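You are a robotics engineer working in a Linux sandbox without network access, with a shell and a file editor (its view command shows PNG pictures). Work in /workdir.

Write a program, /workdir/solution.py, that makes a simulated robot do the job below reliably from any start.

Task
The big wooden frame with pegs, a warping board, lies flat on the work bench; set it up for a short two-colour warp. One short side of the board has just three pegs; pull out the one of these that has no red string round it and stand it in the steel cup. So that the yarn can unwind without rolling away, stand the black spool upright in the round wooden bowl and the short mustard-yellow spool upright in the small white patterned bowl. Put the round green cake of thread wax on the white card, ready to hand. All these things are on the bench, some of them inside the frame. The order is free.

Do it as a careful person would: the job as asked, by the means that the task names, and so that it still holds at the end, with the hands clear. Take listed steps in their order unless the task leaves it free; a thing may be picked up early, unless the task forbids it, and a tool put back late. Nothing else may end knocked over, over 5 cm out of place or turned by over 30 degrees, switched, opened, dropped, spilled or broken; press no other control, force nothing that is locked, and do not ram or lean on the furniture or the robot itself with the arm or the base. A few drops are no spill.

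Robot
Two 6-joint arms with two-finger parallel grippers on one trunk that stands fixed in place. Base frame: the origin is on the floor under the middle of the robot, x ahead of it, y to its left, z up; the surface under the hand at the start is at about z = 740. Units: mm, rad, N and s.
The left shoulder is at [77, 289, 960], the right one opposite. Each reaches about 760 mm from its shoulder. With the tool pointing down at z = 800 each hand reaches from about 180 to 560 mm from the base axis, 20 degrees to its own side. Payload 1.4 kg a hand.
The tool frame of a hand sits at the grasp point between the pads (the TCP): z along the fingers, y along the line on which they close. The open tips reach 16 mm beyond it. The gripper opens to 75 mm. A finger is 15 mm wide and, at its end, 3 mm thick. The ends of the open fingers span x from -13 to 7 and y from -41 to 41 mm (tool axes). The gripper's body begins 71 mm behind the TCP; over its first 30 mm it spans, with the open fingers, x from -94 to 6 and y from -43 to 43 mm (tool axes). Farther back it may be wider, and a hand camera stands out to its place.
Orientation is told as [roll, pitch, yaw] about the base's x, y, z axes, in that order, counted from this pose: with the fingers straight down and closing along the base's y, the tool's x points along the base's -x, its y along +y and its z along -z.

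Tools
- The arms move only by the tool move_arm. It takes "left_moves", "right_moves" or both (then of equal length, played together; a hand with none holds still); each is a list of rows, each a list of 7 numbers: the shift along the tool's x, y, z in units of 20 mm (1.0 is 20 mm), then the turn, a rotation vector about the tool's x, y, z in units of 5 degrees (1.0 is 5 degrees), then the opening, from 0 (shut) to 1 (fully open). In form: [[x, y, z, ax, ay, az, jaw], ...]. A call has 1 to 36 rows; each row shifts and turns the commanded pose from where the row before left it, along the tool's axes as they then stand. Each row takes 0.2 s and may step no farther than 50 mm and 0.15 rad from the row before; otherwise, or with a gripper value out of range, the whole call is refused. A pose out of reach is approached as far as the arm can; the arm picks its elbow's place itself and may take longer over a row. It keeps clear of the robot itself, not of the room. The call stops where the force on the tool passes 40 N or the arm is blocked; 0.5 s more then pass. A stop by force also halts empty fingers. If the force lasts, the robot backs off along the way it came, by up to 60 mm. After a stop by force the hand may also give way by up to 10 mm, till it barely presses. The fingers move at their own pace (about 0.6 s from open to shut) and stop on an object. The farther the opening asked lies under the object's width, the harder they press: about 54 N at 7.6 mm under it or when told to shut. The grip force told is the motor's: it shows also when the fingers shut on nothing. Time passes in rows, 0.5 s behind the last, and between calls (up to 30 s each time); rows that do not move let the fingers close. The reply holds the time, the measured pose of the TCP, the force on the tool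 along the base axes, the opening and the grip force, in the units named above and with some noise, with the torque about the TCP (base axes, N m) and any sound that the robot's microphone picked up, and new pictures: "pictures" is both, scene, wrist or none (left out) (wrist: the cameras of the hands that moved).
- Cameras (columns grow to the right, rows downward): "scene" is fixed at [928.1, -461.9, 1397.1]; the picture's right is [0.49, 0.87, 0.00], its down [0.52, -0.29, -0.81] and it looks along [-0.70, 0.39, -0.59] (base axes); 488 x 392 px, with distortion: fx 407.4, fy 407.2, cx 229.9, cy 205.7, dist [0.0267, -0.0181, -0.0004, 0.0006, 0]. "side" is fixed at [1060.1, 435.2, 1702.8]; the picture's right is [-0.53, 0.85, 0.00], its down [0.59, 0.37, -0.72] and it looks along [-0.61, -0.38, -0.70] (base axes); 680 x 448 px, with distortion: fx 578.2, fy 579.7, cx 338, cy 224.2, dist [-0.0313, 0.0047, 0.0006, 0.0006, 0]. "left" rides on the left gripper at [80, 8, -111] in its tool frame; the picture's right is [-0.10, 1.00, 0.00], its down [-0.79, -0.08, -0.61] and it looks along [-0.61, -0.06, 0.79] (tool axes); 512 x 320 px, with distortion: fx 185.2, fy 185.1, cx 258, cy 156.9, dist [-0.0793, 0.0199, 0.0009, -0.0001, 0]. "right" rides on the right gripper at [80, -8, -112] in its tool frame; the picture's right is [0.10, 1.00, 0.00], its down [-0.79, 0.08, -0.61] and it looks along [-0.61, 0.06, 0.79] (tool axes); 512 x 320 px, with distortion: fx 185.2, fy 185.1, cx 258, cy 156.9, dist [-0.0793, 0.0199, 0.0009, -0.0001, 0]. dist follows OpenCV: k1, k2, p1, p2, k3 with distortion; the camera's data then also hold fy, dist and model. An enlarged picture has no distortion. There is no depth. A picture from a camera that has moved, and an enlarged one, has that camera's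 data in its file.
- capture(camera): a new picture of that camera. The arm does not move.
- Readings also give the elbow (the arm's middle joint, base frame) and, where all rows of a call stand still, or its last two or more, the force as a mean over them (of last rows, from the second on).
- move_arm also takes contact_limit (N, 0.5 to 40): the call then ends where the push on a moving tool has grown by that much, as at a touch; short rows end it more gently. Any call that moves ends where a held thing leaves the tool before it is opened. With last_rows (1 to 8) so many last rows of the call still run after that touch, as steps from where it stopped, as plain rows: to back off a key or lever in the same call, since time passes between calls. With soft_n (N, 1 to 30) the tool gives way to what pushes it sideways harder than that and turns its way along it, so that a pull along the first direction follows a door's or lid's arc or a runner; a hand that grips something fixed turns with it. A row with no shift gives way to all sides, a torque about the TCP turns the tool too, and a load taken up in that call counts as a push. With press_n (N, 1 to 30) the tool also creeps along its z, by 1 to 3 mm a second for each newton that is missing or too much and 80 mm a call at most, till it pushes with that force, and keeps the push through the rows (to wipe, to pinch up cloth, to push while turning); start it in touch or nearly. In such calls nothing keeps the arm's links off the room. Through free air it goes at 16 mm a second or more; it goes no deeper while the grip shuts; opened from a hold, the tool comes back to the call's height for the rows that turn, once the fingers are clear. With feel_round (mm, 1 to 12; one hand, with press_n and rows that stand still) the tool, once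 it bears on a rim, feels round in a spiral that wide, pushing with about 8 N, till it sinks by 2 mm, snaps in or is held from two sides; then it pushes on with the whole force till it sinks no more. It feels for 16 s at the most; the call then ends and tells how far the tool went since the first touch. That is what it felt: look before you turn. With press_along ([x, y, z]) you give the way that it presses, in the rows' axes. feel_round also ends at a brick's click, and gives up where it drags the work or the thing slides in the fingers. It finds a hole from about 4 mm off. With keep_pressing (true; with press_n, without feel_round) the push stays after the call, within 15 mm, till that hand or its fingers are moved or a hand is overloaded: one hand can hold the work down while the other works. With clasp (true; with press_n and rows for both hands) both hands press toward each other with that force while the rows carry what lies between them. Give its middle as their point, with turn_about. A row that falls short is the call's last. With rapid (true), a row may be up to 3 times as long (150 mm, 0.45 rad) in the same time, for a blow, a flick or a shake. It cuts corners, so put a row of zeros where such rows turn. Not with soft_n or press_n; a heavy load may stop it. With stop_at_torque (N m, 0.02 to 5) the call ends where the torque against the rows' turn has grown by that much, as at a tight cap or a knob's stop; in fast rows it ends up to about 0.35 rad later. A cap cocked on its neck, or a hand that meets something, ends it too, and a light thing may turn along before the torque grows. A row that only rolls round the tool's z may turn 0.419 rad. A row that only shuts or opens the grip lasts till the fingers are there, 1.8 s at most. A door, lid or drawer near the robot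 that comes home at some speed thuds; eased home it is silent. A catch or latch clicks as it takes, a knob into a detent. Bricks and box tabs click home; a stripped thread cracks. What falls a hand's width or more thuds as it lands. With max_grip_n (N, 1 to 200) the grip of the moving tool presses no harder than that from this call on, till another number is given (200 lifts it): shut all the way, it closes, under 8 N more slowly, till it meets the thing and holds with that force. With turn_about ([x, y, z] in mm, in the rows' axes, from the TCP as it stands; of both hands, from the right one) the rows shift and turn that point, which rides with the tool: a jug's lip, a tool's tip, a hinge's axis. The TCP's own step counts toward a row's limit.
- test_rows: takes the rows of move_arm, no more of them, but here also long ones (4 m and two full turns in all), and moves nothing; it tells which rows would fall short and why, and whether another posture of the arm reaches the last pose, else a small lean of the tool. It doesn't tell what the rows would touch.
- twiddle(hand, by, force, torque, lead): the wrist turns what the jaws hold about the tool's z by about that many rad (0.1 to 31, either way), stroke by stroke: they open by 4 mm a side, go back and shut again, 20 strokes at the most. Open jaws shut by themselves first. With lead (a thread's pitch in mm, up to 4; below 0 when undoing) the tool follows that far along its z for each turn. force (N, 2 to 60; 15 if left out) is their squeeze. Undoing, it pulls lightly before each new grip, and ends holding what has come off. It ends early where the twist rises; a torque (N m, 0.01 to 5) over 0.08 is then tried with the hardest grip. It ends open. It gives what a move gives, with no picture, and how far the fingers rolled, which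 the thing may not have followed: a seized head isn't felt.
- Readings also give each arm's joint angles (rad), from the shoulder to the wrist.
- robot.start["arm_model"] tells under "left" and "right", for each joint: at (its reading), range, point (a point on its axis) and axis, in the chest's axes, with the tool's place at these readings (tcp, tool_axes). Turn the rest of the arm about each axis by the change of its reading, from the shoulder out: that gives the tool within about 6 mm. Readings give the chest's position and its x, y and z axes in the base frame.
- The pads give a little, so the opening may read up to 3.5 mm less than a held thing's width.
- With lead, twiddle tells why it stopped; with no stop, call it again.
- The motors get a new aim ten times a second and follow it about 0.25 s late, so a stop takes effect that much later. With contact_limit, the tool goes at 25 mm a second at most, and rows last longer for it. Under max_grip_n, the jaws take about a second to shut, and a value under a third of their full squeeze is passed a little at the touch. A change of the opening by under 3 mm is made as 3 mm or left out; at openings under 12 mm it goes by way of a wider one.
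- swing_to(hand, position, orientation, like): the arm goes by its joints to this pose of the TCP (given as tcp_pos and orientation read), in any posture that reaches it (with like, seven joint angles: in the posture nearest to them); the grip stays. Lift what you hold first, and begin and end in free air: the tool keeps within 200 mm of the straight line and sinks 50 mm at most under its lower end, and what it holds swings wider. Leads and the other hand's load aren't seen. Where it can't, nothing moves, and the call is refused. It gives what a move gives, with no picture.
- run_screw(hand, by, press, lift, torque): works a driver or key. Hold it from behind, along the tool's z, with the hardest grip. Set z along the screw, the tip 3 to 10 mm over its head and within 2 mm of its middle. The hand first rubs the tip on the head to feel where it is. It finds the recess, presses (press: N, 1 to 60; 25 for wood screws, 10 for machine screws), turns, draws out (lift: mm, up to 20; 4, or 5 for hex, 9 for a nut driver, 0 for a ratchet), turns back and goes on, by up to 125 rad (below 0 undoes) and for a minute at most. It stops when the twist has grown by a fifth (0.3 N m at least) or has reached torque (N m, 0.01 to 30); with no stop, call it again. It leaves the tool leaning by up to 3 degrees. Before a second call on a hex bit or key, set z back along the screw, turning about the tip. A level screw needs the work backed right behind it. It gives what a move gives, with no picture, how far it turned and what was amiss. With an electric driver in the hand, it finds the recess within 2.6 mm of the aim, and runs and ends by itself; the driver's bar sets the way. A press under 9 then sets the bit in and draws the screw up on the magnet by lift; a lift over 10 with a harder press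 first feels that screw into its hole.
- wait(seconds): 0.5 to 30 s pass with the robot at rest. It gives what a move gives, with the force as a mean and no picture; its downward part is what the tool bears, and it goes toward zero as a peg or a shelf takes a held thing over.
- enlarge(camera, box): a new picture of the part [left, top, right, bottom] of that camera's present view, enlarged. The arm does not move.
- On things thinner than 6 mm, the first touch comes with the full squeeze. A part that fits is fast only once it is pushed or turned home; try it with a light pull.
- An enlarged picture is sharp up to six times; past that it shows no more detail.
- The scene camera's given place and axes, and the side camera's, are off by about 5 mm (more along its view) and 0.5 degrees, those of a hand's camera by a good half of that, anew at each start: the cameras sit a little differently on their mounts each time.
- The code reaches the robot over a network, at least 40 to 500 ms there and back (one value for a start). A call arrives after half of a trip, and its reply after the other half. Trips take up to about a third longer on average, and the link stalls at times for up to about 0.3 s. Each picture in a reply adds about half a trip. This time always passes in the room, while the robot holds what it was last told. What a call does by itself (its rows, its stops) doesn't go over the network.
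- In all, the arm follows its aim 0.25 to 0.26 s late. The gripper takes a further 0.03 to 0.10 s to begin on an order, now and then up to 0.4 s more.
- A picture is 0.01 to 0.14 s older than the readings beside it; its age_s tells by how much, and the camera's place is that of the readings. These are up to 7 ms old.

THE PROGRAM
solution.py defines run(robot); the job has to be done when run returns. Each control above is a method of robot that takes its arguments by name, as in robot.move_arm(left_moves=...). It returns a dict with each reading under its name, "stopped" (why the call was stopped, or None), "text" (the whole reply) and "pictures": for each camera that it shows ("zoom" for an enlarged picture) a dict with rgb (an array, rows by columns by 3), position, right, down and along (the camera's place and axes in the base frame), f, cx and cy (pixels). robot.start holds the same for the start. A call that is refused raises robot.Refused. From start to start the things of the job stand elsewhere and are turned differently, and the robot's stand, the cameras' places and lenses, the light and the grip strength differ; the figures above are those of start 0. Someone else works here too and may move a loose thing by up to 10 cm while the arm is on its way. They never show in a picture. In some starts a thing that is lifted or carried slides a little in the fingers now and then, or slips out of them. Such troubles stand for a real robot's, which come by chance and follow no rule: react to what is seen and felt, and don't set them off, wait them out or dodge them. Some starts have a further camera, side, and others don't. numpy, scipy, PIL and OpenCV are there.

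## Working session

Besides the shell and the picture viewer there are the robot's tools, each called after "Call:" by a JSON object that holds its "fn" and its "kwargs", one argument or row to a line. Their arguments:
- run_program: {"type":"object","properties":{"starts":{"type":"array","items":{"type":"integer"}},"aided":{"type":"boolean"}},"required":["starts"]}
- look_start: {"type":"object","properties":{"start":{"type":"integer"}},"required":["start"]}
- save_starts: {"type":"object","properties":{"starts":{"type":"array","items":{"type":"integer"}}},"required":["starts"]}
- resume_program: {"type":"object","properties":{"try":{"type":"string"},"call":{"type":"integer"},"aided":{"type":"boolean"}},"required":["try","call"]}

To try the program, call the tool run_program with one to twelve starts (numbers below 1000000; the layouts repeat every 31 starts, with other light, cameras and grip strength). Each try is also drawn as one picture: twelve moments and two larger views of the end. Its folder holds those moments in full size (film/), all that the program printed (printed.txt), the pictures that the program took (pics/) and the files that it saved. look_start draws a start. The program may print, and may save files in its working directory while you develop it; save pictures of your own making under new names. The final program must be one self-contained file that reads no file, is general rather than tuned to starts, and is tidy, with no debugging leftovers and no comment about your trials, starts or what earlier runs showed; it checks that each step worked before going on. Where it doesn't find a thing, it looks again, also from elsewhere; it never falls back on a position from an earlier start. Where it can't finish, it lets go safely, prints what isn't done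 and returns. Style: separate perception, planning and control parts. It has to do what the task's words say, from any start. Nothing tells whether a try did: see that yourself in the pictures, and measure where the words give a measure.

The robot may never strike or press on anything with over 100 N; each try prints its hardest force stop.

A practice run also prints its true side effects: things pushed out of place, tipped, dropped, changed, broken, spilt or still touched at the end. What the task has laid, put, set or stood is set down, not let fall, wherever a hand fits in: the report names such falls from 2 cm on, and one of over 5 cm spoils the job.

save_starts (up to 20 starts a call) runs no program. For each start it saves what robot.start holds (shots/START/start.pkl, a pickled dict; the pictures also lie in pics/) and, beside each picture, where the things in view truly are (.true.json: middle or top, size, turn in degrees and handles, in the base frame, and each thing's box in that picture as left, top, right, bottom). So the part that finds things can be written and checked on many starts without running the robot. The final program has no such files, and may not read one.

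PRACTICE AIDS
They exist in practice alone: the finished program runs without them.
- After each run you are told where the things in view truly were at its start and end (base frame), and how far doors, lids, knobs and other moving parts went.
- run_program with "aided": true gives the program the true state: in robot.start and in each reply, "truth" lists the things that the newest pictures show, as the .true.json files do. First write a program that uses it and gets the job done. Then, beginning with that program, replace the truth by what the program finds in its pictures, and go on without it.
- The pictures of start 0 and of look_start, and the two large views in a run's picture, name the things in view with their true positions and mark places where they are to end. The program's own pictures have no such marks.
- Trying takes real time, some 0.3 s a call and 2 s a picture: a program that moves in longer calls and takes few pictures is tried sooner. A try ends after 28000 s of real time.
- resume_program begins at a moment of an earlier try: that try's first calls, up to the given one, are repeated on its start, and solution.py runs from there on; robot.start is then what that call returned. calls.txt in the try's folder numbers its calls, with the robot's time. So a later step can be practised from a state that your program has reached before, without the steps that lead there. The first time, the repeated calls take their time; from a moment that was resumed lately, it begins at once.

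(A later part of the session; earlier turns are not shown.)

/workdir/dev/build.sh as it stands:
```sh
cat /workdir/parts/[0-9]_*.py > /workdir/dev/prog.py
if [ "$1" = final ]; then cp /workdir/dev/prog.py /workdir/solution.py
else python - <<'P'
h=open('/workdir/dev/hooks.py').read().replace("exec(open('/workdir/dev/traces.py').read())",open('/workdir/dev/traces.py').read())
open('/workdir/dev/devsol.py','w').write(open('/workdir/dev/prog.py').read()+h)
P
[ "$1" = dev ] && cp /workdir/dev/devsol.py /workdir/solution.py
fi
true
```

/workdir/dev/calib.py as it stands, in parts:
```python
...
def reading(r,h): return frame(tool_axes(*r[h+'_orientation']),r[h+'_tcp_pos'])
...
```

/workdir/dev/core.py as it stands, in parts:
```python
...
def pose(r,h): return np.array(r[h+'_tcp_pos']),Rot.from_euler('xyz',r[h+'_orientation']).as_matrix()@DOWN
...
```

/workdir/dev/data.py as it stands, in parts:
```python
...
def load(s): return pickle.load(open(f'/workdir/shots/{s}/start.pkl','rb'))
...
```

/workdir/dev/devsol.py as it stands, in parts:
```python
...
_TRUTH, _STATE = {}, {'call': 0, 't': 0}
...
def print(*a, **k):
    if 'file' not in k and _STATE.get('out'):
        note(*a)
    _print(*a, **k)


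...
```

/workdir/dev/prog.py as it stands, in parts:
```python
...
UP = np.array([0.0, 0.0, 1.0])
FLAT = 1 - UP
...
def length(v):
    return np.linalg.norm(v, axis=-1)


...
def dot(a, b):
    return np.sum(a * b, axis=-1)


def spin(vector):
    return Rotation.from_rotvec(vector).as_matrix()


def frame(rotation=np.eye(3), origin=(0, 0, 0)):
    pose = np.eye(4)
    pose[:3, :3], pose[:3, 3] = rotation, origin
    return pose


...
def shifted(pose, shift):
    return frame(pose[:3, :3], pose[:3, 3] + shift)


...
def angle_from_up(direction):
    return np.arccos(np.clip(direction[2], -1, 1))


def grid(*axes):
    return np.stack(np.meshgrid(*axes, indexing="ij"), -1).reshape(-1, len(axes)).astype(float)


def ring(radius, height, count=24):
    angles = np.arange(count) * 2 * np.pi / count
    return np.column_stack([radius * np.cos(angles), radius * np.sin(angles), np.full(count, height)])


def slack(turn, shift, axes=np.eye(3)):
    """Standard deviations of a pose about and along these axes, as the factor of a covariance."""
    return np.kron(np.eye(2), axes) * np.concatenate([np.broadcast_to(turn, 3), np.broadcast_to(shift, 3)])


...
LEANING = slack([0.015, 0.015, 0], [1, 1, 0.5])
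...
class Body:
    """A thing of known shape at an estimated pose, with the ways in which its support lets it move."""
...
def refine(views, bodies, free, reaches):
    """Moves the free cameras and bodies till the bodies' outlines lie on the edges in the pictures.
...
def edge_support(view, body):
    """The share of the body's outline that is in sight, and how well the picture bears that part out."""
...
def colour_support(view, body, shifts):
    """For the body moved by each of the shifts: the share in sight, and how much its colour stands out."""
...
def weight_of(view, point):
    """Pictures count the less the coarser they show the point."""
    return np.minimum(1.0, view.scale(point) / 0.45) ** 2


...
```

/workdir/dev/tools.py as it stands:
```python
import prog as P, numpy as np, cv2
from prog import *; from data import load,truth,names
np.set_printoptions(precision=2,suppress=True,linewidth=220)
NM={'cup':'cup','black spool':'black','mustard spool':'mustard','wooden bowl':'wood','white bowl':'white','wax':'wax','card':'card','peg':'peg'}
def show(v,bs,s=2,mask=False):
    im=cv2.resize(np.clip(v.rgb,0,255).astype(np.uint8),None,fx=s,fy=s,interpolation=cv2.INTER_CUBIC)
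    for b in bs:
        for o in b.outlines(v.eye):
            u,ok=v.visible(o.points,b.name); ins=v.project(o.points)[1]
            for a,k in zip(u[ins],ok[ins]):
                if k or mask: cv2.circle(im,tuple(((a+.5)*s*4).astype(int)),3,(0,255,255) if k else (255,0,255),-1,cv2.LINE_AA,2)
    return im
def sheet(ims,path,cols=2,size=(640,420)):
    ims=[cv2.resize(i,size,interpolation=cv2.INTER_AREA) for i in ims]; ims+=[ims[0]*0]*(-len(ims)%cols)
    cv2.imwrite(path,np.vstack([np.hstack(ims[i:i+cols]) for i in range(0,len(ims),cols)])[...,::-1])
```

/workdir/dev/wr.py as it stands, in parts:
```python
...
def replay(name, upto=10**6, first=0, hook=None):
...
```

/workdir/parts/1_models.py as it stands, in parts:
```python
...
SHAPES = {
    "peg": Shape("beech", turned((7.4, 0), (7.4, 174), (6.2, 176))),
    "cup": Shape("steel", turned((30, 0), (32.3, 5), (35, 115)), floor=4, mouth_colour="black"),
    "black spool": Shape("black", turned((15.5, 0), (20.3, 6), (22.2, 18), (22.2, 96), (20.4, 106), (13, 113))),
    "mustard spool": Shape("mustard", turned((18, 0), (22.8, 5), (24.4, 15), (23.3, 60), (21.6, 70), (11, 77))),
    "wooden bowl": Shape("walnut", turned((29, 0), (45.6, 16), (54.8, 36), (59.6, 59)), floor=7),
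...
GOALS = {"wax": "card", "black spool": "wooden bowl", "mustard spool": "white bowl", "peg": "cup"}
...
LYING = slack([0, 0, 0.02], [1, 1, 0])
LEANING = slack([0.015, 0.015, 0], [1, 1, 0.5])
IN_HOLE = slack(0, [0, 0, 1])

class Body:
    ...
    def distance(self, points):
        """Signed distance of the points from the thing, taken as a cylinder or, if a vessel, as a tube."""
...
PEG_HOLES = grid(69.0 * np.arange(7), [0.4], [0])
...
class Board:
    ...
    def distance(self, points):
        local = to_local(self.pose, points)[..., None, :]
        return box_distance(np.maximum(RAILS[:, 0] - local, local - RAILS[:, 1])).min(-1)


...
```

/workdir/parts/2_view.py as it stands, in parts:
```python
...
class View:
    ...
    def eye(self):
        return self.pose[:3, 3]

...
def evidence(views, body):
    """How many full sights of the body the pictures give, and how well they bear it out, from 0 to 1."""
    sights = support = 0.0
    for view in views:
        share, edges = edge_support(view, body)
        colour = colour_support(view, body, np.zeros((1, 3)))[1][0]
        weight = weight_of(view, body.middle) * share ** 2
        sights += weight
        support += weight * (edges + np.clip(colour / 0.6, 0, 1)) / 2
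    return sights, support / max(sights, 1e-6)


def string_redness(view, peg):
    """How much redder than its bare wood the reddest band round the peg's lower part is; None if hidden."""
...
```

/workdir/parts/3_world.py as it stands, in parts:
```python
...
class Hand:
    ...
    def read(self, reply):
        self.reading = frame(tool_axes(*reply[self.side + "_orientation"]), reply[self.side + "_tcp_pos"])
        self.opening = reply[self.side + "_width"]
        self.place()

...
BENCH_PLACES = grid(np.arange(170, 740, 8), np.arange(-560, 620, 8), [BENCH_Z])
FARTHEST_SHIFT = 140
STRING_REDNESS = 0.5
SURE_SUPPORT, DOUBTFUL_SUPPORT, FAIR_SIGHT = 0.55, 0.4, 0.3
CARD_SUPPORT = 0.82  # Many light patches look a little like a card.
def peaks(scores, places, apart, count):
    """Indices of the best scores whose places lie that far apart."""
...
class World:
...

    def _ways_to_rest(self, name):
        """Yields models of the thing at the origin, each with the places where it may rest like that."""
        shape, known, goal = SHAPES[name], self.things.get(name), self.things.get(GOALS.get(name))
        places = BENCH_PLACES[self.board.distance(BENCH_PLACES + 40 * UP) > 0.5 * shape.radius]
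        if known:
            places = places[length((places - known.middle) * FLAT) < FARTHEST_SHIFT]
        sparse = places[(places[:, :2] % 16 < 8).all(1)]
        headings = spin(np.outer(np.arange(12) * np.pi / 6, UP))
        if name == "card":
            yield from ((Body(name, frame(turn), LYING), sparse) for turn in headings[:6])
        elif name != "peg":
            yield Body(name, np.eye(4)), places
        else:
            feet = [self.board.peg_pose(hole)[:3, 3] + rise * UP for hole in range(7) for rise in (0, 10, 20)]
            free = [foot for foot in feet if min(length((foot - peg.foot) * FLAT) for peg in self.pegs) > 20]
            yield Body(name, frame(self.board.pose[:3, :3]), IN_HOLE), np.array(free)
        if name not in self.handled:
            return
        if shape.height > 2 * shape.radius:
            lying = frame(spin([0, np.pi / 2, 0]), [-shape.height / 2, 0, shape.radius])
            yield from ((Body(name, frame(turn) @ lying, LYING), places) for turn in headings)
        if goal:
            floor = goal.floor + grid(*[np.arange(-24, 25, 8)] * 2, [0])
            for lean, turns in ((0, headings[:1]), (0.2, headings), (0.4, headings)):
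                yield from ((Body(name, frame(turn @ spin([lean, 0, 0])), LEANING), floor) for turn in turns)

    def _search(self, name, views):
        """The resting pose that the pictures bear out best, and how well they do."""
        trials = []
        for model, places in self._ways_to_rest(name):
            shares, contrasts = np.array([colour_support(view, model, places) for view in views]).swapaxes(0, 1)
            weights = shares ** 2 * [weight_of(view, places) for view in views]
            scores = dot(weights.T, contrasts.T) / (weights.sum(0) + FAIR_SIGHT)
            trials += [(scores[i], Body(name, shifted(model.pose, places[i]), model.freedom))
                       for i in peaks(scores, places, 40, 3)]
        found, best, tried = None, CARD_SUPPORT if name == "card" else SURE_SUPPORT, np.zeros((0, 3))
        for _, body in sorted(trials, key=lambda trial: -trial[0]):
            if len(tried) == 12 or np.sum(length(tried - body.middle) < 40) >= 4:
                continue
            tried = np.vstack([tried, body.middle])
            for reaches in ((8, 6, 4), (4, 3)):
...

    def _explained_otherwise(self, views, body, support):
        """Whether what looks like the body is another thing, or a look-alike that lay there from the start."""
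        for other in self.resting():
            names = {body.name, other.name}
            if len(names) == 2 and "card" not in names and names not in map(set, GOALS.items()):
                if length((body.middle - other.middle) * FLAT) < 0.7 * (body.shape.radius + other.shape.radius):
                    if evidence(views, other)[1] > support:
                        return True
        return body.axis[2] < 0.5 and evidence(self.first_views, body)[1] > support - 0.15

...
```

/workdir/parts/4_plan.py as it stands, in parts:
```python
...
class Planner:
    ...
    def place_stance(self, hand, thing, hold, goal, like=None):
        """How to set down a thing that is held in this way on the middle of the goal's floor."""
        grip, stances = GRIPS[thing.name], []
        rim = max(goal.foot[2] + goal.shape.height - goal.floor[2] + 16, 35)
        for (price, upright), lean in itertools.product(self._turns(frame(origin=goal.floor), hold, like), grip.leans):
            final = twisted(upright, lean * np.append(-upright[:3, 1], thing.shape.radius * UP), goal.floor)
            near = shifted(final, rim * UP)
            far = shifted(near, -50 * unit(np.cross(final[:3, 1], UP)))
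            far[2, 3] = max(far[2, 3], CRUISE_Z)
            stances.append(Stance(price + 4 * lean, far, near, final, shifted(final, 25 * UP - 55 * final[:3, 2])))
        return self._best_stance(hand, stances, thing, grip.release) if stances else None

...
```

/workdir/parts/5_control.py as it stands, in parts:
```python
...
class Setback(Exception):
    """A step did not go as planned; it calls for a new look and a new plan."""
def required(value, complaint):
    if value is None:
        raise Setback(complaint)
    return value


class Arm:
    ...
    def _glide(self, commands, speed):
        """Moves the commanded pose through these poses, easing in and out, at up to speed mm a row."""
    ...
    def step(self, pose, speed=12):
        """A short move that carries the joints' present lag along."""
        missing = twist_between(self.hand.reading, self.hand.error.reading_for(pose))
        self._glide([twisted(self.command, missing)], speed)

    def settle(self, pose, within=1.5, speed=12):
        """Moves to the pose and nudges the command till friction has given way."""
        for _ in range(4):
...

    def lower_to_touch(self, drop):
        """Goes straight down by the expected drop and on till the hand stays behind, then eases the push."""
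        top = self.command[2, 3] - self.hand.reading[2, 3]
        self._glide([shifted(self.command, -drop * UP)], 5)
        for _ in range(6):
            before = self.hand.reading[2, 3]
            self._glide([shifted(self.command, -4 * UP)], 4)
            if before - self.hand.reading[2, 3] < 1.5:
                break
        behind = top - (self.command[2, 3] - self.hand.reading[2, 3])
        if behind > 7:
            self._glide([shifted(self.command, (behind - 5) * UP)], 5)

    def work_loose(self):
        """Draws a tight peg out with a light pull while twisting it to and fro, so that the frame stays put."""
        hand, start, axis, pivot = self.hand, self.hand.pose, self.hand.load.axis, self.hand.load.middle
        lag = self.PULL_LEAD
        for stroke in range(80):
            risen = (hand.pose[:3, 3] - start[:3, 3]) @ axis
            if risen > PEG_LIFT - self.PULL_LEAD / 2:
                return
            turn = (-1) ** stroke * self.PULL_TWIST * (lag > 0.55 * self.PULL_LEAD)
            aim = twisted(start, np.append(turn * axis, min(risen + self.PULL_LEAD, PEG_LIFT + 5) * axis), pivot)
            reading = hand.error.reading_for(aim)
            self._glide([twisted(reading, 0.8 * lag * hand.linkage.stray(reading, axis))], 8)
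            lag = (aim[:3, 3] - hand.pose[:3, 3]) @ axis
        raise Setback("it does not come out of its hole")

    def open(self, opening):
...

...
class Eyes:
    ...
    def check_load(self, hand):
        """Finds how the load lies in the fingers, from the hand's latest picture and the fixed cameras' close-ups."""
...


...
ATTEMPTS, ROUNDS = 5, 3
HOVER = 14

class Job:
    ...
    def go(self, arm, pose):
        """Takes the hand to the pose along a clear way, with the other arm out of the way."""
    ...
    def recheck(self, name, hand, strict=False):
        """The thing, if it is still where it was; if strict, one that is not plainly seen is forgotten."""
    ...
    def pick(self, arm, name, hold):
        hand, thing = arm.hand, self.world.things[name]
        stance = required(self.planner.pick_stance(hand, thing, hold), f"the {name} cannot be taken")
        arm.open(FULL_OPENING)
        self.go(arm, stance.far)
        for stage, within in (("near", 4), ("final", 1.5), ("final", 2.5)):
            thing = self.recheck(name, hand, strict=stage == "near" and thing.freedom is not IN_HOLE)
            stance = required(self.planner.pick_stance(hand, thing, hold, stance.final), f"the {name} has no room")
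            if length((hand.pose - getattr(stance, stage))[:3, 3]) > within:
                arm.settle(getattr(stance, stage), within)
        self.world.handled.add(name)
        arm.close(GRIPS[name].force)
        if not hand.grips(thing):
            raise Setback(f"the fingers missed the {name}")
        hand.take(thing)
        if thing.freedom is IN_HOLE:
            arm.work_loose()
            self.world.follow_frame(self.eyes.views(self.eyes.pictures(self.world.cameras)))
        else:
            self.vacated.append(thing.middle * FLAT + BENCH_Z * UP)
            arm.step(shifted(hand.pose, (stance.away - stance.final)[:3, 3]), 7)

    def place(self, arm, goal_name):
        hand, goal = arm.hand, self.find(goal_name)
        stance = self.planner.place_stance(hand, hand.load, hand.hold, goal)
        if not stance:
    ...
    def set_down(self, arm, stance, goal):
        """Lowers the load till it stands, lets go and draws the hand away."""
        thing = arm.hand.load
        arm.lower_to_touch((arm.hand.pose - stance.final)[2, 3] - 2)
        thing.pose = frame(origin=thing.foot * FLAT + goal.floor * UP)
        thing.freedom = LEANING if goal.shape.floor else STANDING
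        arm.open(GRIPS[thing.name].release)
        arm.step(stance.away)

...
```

```bash
cd /workdir/dev; cat > t_pegcup.py <<'E'
from wr import *
import glob,os
def parts(V,b):
    out=[];S=E=C=I=0
    for v in V:
        sh,e=edge_support(v,b); c=colour_support(v,b,np.zeros((1,3)))[1][0]; w=weight_of(v,b.middle)*sh**2
        S+=w;E+=w*e;C+=w*c
    return np.array([S,E/max(S,1e-6),C/max(S,1e-6)])
def hook(W,i,V,Z):
    if not V or 'cup' not in W.things: return
    t=D._TRUTH['peg']; c=D._TRUTH['cup']
    inside=np.hypot(*(np.array(t['centre'])-c['centre'])[:2])<40
    if any(h.load for h in W.hands.values()): return
    cup=W.things['cup']
    if inside:
        p=W.things.get('peg'); 
        b=Body('peg',p.pose if p and length(p.foot-cup.floor)<40 else frame(origin=cup.floor),LEANING)
    else:
        b=Body('peg',frame(origin=cup.floor),LEANING)
    refine(V,[b],{b:5*b.freedom},(6,4))
    p=parts(V,b)
    if p[0]>0.3: (pos if inside else neg).append(p); 
    if inside and p[0]>0.3: print(run,i,[v.camera for v in V],p*100,t.get('tilt'),round(np.degrees(angle_from_up(b.axis))))
pos=[];neg=[]
for run in sys.argv[1:]:
    replay(run,10**6,10**6,hook)
neg=np.array(neg); print(len(neg),np.percentile(neg*100,[50,90,97,100],axis=0))
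E
export OMP_NUM_THREADS=1; sh build.sh; (python t_pegcup.py 013_start4 013_start5 013_start6 010_start1 > /tmp/a.txt 2>&1 &  python t_pegcup.py 013_start7 013_start8 013_start9 010_start2 > /tmp/b.txt 2>&1; wait); cat /tmp/a.txt /tmp/b.txt
```

```text
013_start4 160 ['left', 'scene', 'side'] [85.01 79.92 24.82] 0 2
013_start4 163 ['scene', 'side'] [58.13 75.48 32.82] 0 3
013_start5 161 ['right', 'scene', 'side'] [87.18 61.85 10.92] 0 1
013_start5 165 ['right', 'scene', 'side'] [93.48 76.66  0.3 ] 0 0
013_start5 169 ['right', 'scene', 'side'] [91.89 69.93 11.41] 0 1
013_start5 175 ['left', 'right', 'scene', 'side'] [105.48  70.58  10.53] 0 0
013_start5 180 ['left', 'scene', 'side'] [62.84 81.23 57.15] 0 2
013_start5 186 ['left', 'right', 'scene', 'side'] [61.59 82.76 56.29] 0 2
013_start5 192 ['left', 'right', 'scene', 'side'] [62.82 80.76 56.58] 0 3
013_start5 198 ['left', 'right', 'scene', 'side'] [66.48 78.29 56.17] 0 3
013_start5 204 ['left', 'right', 'scene', 'side'] [64.87 78.12 55.23] 0 3
013_start5 207 ['scene', 'side'] [59.57 32.84 52.19] 0 18
013_start5 213 ['left', 'right', 'scene', 'side'] [76.97 25.79 37.02] 0 18
013_start5 219 ['left', 'right', 'scene', 'side'] [77.92 28.78 38.34] 0 18
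013_start5 225 ['left', 'right', 'scene', 'side'] [76.87 30.63 39.78] 0 18
013_start5 231 ['left', 'right', 'scene', 'side'] [75.75 29.14 37.27] 0 18
013_start5 239 ['left', 'right', 'scene', 'side', 'scene', 'side'] [139.36  28.98  44.27] 0 17
013_start6 160 ['right'] [31.64 71.77 61.61] 0 3
013_start6 163 ['scene', 'side'] [74.72 51.24 -9.65] 0 2
010_start1 282 ['left', 'right', 'scene', 'side'] [60.86 88.77 38.94] 21 21
010_start1 289 ['left', 'scene', 'side'] [ 33.57  10.48 -49.48] 21 3
010_start1 294 ['right', 'scene', 'side'] [ 39.37  17.41 -36.16] 21 4
010_start1 299 ['left', 'scene', 'side'] [ 37.78  18.93 -39.81] 21 4
010_start1 304 ['right', 'scene', 'side'] [ 32.22  16.97 -44.95] 21 4
010_start1 310 ['left', 'right', 'scene', 'side'] [ 32.24  15.93 -46.32] 21 4
010_start1 315 ['left', 'scene', 'side'] [ 32.25  17.74 -48.22] 21 4
010_start1 320 ['right', 'scene', 'side'] [ 41.43   8.23 -47.04] 21 2
010_start1 325 ['left', 'scene', 'side'] [ 35.68  15.03 -42.4 ] 21 4
010_start1 330 ['right', 'scene', 'side'] [ 32.18  15.99 -43.24] 21 4
010_start1 336 ['left', 'right', 'scene', 'side'] [ 32.2   18.14 -41.76] 21 4
010_start1 341 ['left', 'scene', 'side'] [ 32.21  20.48 -43.92] 21 4
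010_start1 346 ['right', 'scene', 'side'] [ 38.59  17.17 -32.03] 21 4
010_start1 351 ['left', 'scene', 'side'] [ 35.66  17.67 -39.  ] 21 4
010_start1 356 ['right', 'scene', 'side'] [ 32.19  15.95 -44.65] 21 4
010_start1 362 ['left', 'right', 'scene', 'side'] [ 32.23  14.57 -46.78] 21 4
010_start1 367 ['left', 'scene', 'side'] [ 32.2   16.17 -46.99] 21 4
010_start1 372 ['right', 'scene', 'side'] [ 39.25  17.12 -35.58] 21 4
010_start1 377 ['left', 'scene', 'side'] [ 36.97  18.27 -40.08] 21 4
010_start1 382 ['right', 'scene', 'side'] [ 32.19  15.14 -44.41] 21 4
010_start1 388 ['left', 'right', 'scene', 'side'] [ 32.22  10.53 -47.71] 21 4
010_start1 393 ['left', 'scene', 'side'] [ 32.23  16.33 -43.65] 21 4
010_start1 398 ['right', 'scene', 'side'] [ 38.61  14.96 -35.93] 21 4
010_start1 403 ['left', 'scene', 'side'] [ 37.02  13.26 -45.36] 21 4
010_start1 408 ['right', 'scene', 'side'] [ 31.49  20.69 -45.62] 21 4
010_start1 414 ['left', 'right', 'scene', 'side'] [ 32.22  16.09 -45.42] 21 4
010_start1 435 ['left', 'right', 'scene', 'side'] [ 32.18  18.32 -44.13] 21 4
010_start1 486 ['left', 'right', 'scene', 'side'] [59.23 93.81 53.74] 21 21
010_start1 490 ['left', 'scene', 'side'] [48.45 83.83 58.74] 21 22
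010_start1 496 ['left', 'right', 'scene', 'side'] [50.69 81.52 59.4 ] 21 21
010_start1 502 ['left', 'right', 'scene', 'side'] [50.13 84.11 57.34] 21 21
010_start1 508 ['left', 'right', 'scene', 'side'] [51.69 81.55 55.69] 21 21
010_start1 514 ['left', 'right', 'scene', 'side'] [51.71 80.23 53.83] 21 21
010_start1 521 ['left', 'scene', 'side'] [47.81 84.61 60.4 ] 21 22
010_start1 531 ['left', 'scene', 'side'] [43.3  81.92 65.54] 21 22
010_start1 542 ['left', 'right', 'scene', 'side'] [ 33.65  13.32 -48.96] 21 2
010_start1 547 ['left', 'scene', 'side'] [ 33.61   9.43 -51.61] 21 3
010_start1 552 ['right', 'scene', 'side'] [ 41.28   8.99 -41.1 ] 21 3
010_start1 557 ['left', 'scene', 'side'] [ 33.11   9.5  -45.73] 21 4
010_start1 562 ['right', 'scene', 'side'] [ 32.17  14.79 -38.35] 21 4
010_start1 568 ['left', 'right', 'scene', 'side'] [ 33.47  15.12 -43.07] 21 4
010_start1 573 ['left', 'scene', 'side'] [ 32.16  11.2  -43.91] 21 4
010_start1 578 ['right', 'scene', 'side'] [ 41.07   9.5  -40.55] 21 3
010_start1 583 ['left', 'scene', 'side'] [ 33.85  17.63 -37.69] 21 4
010_start1 588 ['right', 'scene', 'side'] [ 33.44  14.85 -41.02] 21 4
010_start1 594 ['left', 'right', 'scene', 'side'] [ 31.42  19.61 -44.61] 21 4
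010_start1 599 ['left', 'scene', 'side'] [ 31.49  19.94 -46.56] 21 4
010_start1 604 ['right', 'scene', 'side'] [ 39.36   9.76 -38.43] 21 3
010_start1 609 ['left', 'scene', 'side'] [ 33.78  16.28 -43.13] 21 4
010_start1 614 ['right', 'scene', 'side'] [ 30.25  16.98 -41.7 ] 21 4
010_start1 620 ['left', 'right', 'scene', 'side'] [ 33.56  14.71 -45.91] 21 4
010_start1 625 ['left', 'scene', 'side'] [ 32.22  11.8  -48.07] 21 3
010_start1 630 ['right', 'scene', 'side'] [ 39.32  14.51 -37.9 ] 21 4
010_start1 635 ['left', 'scene', 'side'] [ 33.8    8.4  -51.29] 21 3
010_start1 640 ['right', 'scene', 'side'] [ 32.19  23.09 -42.21] 21 4
010_start1 646 ['left', 'right', 'scene', 'side'] [ 32.19   9.22 -46.75] 21 4
010_start1 652 ['left', 'right', 'scene', 'side'] [ 32.23  24.73 -45.87] 21 4
010_start1 658 ['left', 'right', 'scene', 'side'] [ 32.18  18.7  -41.49] 21 4
010_start1 664 ['left', 'right', 'scene', 'side'] [ 32.24  15.59 -46.68] 21 4
010_start1 670 ['left', 'right', 'scene', 'side'] [ 32.23  19.56 -43.44] 21 4
010_start1 676 ['left', 'right', 'scene', 'side'] [ 32.22  20.64 -41.62] 21 4
010_start1 679 ['scene', 'side'] [ 34.24  12.94 -44.37] 21 4
25 [[ 54.68   9.07   0.25]
 [ 57.84  15.89  20.58]
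 [103.52  20.71  22.82]
 [104.1   23.16  22.82]]
013_start7 176 ['right'] [33.42 55.67 48.81] 0 3
013_start7 179 ['scene', 'side'] [45.53 78.78 33.47] 0 2
013_start8 155 ['left', 'scene', 'side'] [86.45 78.73  3.44] 0 0
013_start8 158 ['scene', 'side'] [76.78 35.28 59.97] 0 17
013_start9 175 ['right'] [33.42 61.59 28.83] 0 3
013_start9 178 ['scene', 'side'] [73.17 69.85 36.08] 0 1
010_start2 307 ['left', 'right', 'scene', 'side'] [100.21  53.29   6.5 ] 0 1
010_start2 312 ['left', 'scene', 'side'] [70.65 73.09 27.17] 0 1
010_start2 318 ['left', 'right', 'scene', 'side'] [72.77 70.03 33.46] 0 1
010_start2 324 ['left', 'right', 'scene', 'side'] [73.84 72.78 31.8 ] 0 1
010_start2 330 ['left', 'right', 'scene', 'side'] [73.84 74.65 30.67] 0 1
010_start2 336 ['left', 'right', 'scene', 'side'] [73.85 72.65 28.57] 0 1
010_start2 339 ['scene', 'side'] [50.14 72.19 11.08] 0 0
010_start2 343 ['left', 'scene', 'side'] [68.94 75.32 36.92] 0 1
010_start2 348 ['right', 'scene', 'side'] [50.12 65.44  9.5 ] 0 0
010_start2 353 ['left', 'scene', 'side'] [66.31 70.41 33.27] 0 1
010_start2 358 ['right', 'scene', 'side'] [65.39 68.92 25.51] 0 0
010_start2 364 ['left', 'right', 'scene', 'side'] [77.15 68.62 22.31] 0 3
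010_start2 369 ['left', 'scene', 'side'] [69.37 71.53 29.39] 0 1
010_start2 374 ['right', 'scene', 'side'] [49.3  40.8  54.19] 0 11
010_start2 379 ['left', 'scene', 'side'] [65.8  36.01 48.71] 0 11
010_start2 384 ['right', 'scene', 'side'] [64.55 31.97 41.16] 0 11
010_start2 390 ['left', 'right', 'scene', 'side'] [75.89 28.03 32.36] 0 10
010_start2 395 ['left', 'scene', 'side'] [73.45 66.97 44.63] 0 10
010_start2 400 ['right', 'scene', 'side'] [47.91 35.21 60.27] 0 12
010_start2 405 ['left', 'scene', 'side'] [64.41 32.11 45.55] 0 12
010_start2 410 ['right', 'scene', 'side'] [66.04 31.98 43.55] 0 12
010_start2 416 ['left', 'right', 'scene', 'side'] [76.09 29.2  27.05] 0 12
010_start2 421 ['left', 'scene', 'side'] [72.08 74.44 29.8 ] 0 1
010_start2 426 ['right', 'scene', 'side'] [50.11 69.24  6.76] 0 1
010_start2 431 ['left', 'scene', 'side'] [67.53 68.32 35.43] 0 1
010_start2 436 ['right', 'scene', 'side'] [64.14 66.39 26.85] 0 1
010_start2 442 ['left', 'right', 'scene', 'side'] [78.91 71.69 18.79] 0 2
010_start2 447 ['left', 'scene', 'side'] [70.63 73.95 31.51] 0 1
010_start2 452 ['right', 'scene', 'side'] [51.39 69.67  9.85] 0 0
010_start2 457 ['left', 'scene', 'side'] [66.19 67.17 35.87] 0 1
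010_start2 462 ['right', 'scene', 'side'] [64.14 62.38 26.86] 0 1
010_start2 468 ['left', 'right', 'scene', 'side'] [77.08 70.45 24.79] 0 2
010_start2 474 ['left', 'right', 'scene', 'side'] [78.14 70.12 20.9 ] 0 2
010_start2 480 ['left', 'right', 'scene', 'side'] [78.82 70.46 20.78] 0 2
010_start2 486 ['left', 'right', 'scene', 'side'] [75.34 72.27 25.5 ] 0 1
010_start2 492 ['left', 'right', 'scene', 'side'] [77.01 69.52 22.79] 0 2
010_start2 498 ['left', 'right', 'scene', 'side'] [77.   67.3  23.76] 0 2
010_start2 501 ['scene', 'side'] [47.11 63.51 17.68] 0 1
010_start2 505 ['left', 'scene', 'side'] [67.67 78.36 37.96] 0 1
010_start2 510 ['right', 'scene', 'side'] [50.09 66.82 11.47] 0 0
010_start2 515 ['left', 'scene', 'side'] [66.28 69.76 34.14] 0 1
010_start2 520 ['right', 'scene', 'side'] [64.12 67.68 22.62] 0 2
010_start2 526 ['left', 'right', 'scene', 'side'] [77.05 72.44 22.17] 0 2
010_start2 531 ['left', 'scene', 'side'] [70.63 74.34 30.41] 0 1
010_start2 536 ['right', 'scene', 'side'] [50.07 65.34 13.88] 0 1
010_start2 541 ['left', 'scene', 'side'] [66.26 67.9  34.9 ] 0 1
010_start2 546 ['right', 'scene', 'side'] [62.39 68.26 29.38] 0 1
010_start2 552 ['left', 'right', 'scene', 'side'] [75.46 72.58 25.52] 0 2
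010_start2 557 ['left', 'scene', 'side'] [69.35 73.03 30.13] 0 2
010_start2 562 ['right', 'scene', 'side'] [50.05 61.02 14.29] 0 2
010_start2 567 ['left', 'scene', 'side'] [64.91 69.47 34.41] 0 1
010_start2 572 ['right', 'scene', 'side'] [62.39 64.06 24.15] 0 2
010_start2 578 ['left', 'right', 'scene', 'side'] [75.45 68.9  20.99] 0 2
010_start2 583 ['left', 'scene', 'side'] [69.38 72.84 30.12] 0 1
010_start2 588 ['right', 'scene', 'side'] [48.83 68.61 11.81] 0 0
010_start2 593 ['left', 'scene', 'side'] [64.92 69.58 34.18] 0 1
010_start2 598 ['right', 'scene', 'side'] [65.9  64.92 22.11] 0 2
010_start2 604 ['left', 'right', 'scene', 'side'] [80.56 67.49 17.24] 0 3
010_start2 609 ['left', 'scene', 'side'] [69.37 72.3  27.52] 0 1
010_start2 614 ['right', 'scene', 'side'] [47.91 36.56 57.54] 0 12
010_start2 619 ['left', 'scene', 'side'] [64.38 37.98 41.56] 0 13
010_start2 624 ['right', 'scene', 'side'] [67.6  31.35 37.54] 0 12
010_start2 630 ['left', 'right', 'scene', 'side'] [76.07 29.21 26.7 ] 0 12
010_start2 636 ['left', 'right', 'scene', 'side'] [75.92 29.33 26.29] 0 12
010_start2 642 ['left', 'right', 'scene', 'side'] [78.51 28.55 25.6 ] 0 12
010_start2 648 ['left', 'right', 'scene', 'side'] [77.08 29.03 26.17] 0 12
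010_start2 654 ['left', 'right', 'scene', 'side'] [71.3  28.66 23.98] 0 11
010_start2 660 ['left', 'right', 'scene', 'side'] [66.71 28.52 55.68] 0 22
010_start2 663 ['scene', 'side'] [42.47 17.97 62.23] 0 22
35 [[ 70.87  10.9  -12.89]
 [ 80.68  13.91   3.67]
 [ 81.44  23.24   5.36]
 [ 94.58  24.33  11.81]]
```

```bash
cd /workdir; python - <<'E'
import re
def sub(path, old, new):
    s=open(path).read()
    assert s.count(old)==1,(path,old,s.count(old))
    open(path,'w').write(s.replace(old,new))
sub('parts/1_models.py','IN_HOLE = slack(0, [0, 0, 1])','IN_HOLE = slack(0, [0, 0, 0.1])')
sub('parts/2_view.py','''    sights = support = 0.0
    for view in views:
        share, edges = edge_support(view, body)
        colour = colour_support(view, body, np.zeros((1, 3)))[1][0]
        weight = weight_of(view, body.middle) * share ** 2
        sights += weight
        support += weight * (edges + np.clip(colour / 0.6, 0, 1)) / 2
''','''    sights = support = 0.0
    for view in views:
        share, edges = edge_support(view, body)
        if body.name == "peg":  # Its colour tells little against the bench or in the shade of the cup.
            colour = 1.3 * edges
        else:
            colour = colour_support(view, body, np.zeros((1, 3)))[1][0] / 0.6
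        weight = weight_of(view, body.middle) * share ** 2
        sights += weight
        support += weight * (edges + np.clip(colour, 0, 1)) / 2
''')
s=open('parts/3_world.py').read()
a=s.index('    def _ways_to_rest'); b=s.index('    def _explained_otherwise')
s=s[:a]+'''    def _ways_to_rest(self, name):
        """Yields models of the thing at the origin, each with the places where it may rest like that."""
        shape, known, goal = SHAPES[name], self.things.get(name), self.things.get(GOALS.get(name))
        places = BENCH_PLACES[self.board.distance(BENCH_PLACES + 40 * UP) > 0.5 * shape.radius]
        if known:
            places = places[length((places - known.middle) * FLAT) < FARTHEST_SHIFT]
        if name == "card":
            sparse = places[(places[:, :2] % 16 < 8).all(1)]
            yield from ((Body(name, frame(turn), LYING), sparse) for turn in HEADINGS[:6])
        elif name != "peg":
            yield Body(name, np.eye(4)), places
        if name in self.handled and shape.height > 2 * shape.radius:
            lying = frame(spin([0, np.pi / 2, 0]), [-shape.height / 2, 0, shape.radius])
            yield from ((Body(name, frame(turn) @ lying, LYING), places) for turn in HEADINGS)
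        if name in self.handled and name != "peg" and goal:
            floor = goal.floor + grid(*[np.arange(-24, 25, 8)] * 2, [0])
            for lean, turns in ((0, HEADINGS[:1]), (0.2, HEADINGS), (0.4, HEADINGS)):
                yield from ((Body(name, frame(turn @ spin([lean, 0, 0])), LEANING), floor) for turn in turns)

    def _colour_matches(self, name, views):
        """Up to a dozen resting poses at which the thing's colour stands out most."""
        trials = []
        for model, places in self._ways_to_rest(name):
            shares, contrasts = np.array([colour_support(view, model, places) for view in views]).swapaxes(0, 1)
            weights = shares ** 2 * [weight_of(view, places) for view in views]
            scores = dot(weights.T, contrasts.T) / (weights.sum(0) + FAIR_SIGHT)
            trials += [(scores[i], Body(name, shifted(model.pose, places[i]), model.freedom))
                       for i in peaks(scores, places, 40, 3)]
        matches = []
        for _, body in sorted(trials, key=lambda trial: -trial[0]):
            if sum(length(match.middle - body.middle) < 40 for match in matches) < 4:
                matches.append(body)
        return matches[:12]

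    def _peg_stands(self):
        """The idle peg in each of the free holes, upright in the cup, and leaning on the cup's rim."""
        stands = [Body("peg", pose, IN_HOLE) for pose in map(self.board.peg_pose, range(len(PEG_HOLES)))
                  if all(length(pose[:3, 3] - peg.foot) > 20 for peg in self.pegs)]
        if "peg" in self.handled and "cup" in self.things:
            floor = self.things["cup"].floor
            poses = [frame(origin=floor + aside) for aside in [0 * UP, *ring(12, 0, 6)]]
            poses += [frame(spin(heading * UP), floor) @ frame(spin([0.37, 0, 0]), [0, 21, 3])
                      for heading in np.arange(24) * np.pi / 12]
            stands += [Body("peg", pose, LEANING) for pose in poses]
        return stands

    def _search(self, name, views):
        """The resting pose that the pictures bear out best, and how well they do."""
        found, best = None, CARD_SUPPORT if name == "card" else SURE_SUPPORT
        for body in (self._peg_stands() if name == "peg" else []) + self._colour_matches(name, views):
            for reaches in ((8, 6, 4), (4, 3)):
                refine(views, [body], {body: 8 * body.freedom}, reaches)
            sights, support = evidence(views, body)
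            if sights > FAIR_SIGHT and support > best and not self._explained_otherwise(views, body, support):
                found, best = body, support
        return found, best

'''+s[b:]
s=s.replace('''FARTHEST_SHIFT = 140
''','''HEADINGS = spin(np.outer(np.arange(12) * np.pi / 6, UP))
FARTHEST_SHIFT = 140
''')
open('parts/3_world.py','w').write(s)
sub('parts/4_plan.py','goal.floor[2] + 16, 35)','goal.floor[2] + 24, 35)')
s=open('parts/5_control.py').read()
a=s.index('    def lower_to_touch'); b=s.index('    def work_loose')
s=s[:a]+'''    def lower_to_touch(self, pose):
        """Goes down the pose's plumb line in short steps till the hand stays behind, then eases the push."""
        lead = self.command[2, 3] - self.hand.reading[2, 3]
        heights = [self.hand.pose[2, 3]]
        while len(heights) < 4 or heights[-3] - heights[-1] > 3:
            if heights[-1] < pose[2, 3] - 30:
                raise Setback("there is nothing to set it on")
            self.step(shifted(pose, (heights[-1] - 5 - pose[2, 3]) * UP), 5)
            heights.append(self.hand.pose[2, 3])
        push = lead - (self.command[2, 3] - self.hand.reading[2, 3])
        if push > 7:
            self._glide([shifted(self.command, (push - 5) * UP)], 5)

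'''+s[b:]
a=s.index('        self.go(arm, stance.far)\n        for stage, within in (("near", 3)'); b=s.index('        thing.pose = frame(origin=thing.foot')
s=s[:a]+'''        self.go(arm, stance.far)
        stance = self.aim_anew(hand, goal_name, stance, strict=True)
        arm.settle(stance.near, 3)
        stance = self.aim_anew(hand, goal_name, stance)
        arm.step(shifted(stance.final, HOVER * UP))
        stance = self.aim_anew(hand, goal_name, stance, load_in_view=False)
        self.set_down(arm, stance, self.world.things[goal_name])

    def aim_anew(self, hand, goal_name, stance, strict=False, load_in_view=True):
        """The stance for setting the load down, mended by a new look at the goal and at the load."""
        goal = self.recheck(goal_name, hand, strict)
        if load_in_view:
            self.eyes.check_load(hand)
        return required(self.planner.place_stance(hand, hand.load, hand.hold, goal, stance.final),
                        f"the {goal_name} has no room")

    def set_down(self, arm, stance, goal):
        """Lowers the load till it stands, lets go and draws the hand away."""
        thing = arm.hand.load
        arm.lower_to_touch(stance.final)
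'''+s[b:]
s=s.replace("HOVER = 14","HOVER = 16")
open('parts/5_control.py','w').write(s)
E
sh dev/build.sh; cd dev; export OMP_NUM_THREADS=1
for r in 4 5 6 7 8 9; do (python wr.py 013_start$r 100 1000 2>&1 | grep -E "peg \[|MISSING|LOST" | cut -c1-170 | tail -7 > /tmp/o$r.txt) & [ $((r%2)) = 1 ] && wait; done; tail -n 7 /tmp/o[4-9].txt
```

```text
==> /tmp/o4.txt <==
[143 0s] load support 0.92 hold [ 86.     1.85 109.24] tilt 0.6 open 14.2 peg [-0.92 -0.07  1.4 ] tilt 0/0
[150 0s] load support 0.86 hold [ 86.12   1.97 109.89] tilt 0.5 open 14.2 peg [-1.79 -0.21  1.7 ] tilt 0/1

==> /tmp/o5.txt <==
[204 0s] look left,right,scene,side  cpu 0.7  sight bla,car,cup,mus,peg,wax,whi,woo | peg [-3.65  2.14 -6.72] tilt 3/0
[207 0s] look scene,side  cpu 0.3  sight bla,car,cup,mus,peg,wax,whi,woo | peg [-4.15  1.73 -7.7 ] tilt 2/0
[213 0s] look left,right,scene,side  cpu 0.7  sight bla,car,cup,mus,peg,wax,whi,woo | peg [-3.53  1.43 -8.51] tilt 2/0
[219 0s] look left,right,scene,side  cpu 0.7  sight bla,car,cup,mus,peg,wax,whi,woo | peg [-3.3   1.26 -9.21] tilt 1/0
[225 0s] look left,right,scene,side  cpu 0.7  sight bla,car,cup,mus,peg,wax,whi,woo | peg [-3.39  1.19 -9.94] tilt 1/0
[231 0s] look left,right,scene,side  cpu 0.7  sight bla,car,cup,mus,peg,wax,whi,woo | peg [ -3.53   0.74 -10.53] tilt 1/0
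[239 0s] look left,right,scene,side,scene,side  cpu 1.0  sight bla,car,cup,mus,peg,wax,whi,woo | peg [ -3.83   0.27 -11.69] tilt 2/0

==> /tmp/o6.txt <==
[147 0s] load support 0.84 hold [ 63.01   0.21 121.51] tilt 0.3 open 14.0 peg [1.25 0.29 1.17] tilt 0/1
[151 0s] load support 0.89 hold [ 63.38   0.39 119.94] tilt 0.3 open 14.0 peg [ 1.91 -0.04  1.17] tilt 0/0

==> /tmp/o7.txt <==
[151 0s] look scene,side  cpu 0.3  sight bla,car,cup,mus,wax,whi,woo | peg [-2.28  5.51 -0.05] tilt 1/1
[155 0s] load support 0.75 hold [ 74.87  -3.38 114.1 ] tilt 0.1 open 14.0 peg [0.23 1.07 1.69] tilt 0/1
[161 0s] load support 0.86 hold [ 74.17  -3.9  112.64] tilt 0.9 open 14.0 peg [0.   0.01 2.1 ] tilt 0/1

==> /tmp/o8.txt <==
[137 0s] load support 0.85 hold [ 87.13  -0.16 109.87] tilt 0.4 open 13.9 peg [ 2.34 -0.2   1.55] tilt 0/0
[144 0s] load support 0.80 hold [ 86.52   0.33 110.84] tilt 0.5 open 13.9 peg [ 1.35 -1.28  1.21] tilt 0/0

==> /tmp/o9.txt <==
[155 0s] load support 0.76 hold [ 64.24   0.88 120.42] tilt 0.6 open 14.0 peg [-1.15  0.6   0.92] tilt 0/1
[161 0s] load support 0.94 hold [ 64.62   1.19 119.82] tilt 0.7 open 14.0 peg [-1.64  1.27  0.53] tilt 0/1
```

```bash
cd /workdir; sh dev/build.sh dev
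```

```text
(no output)
```

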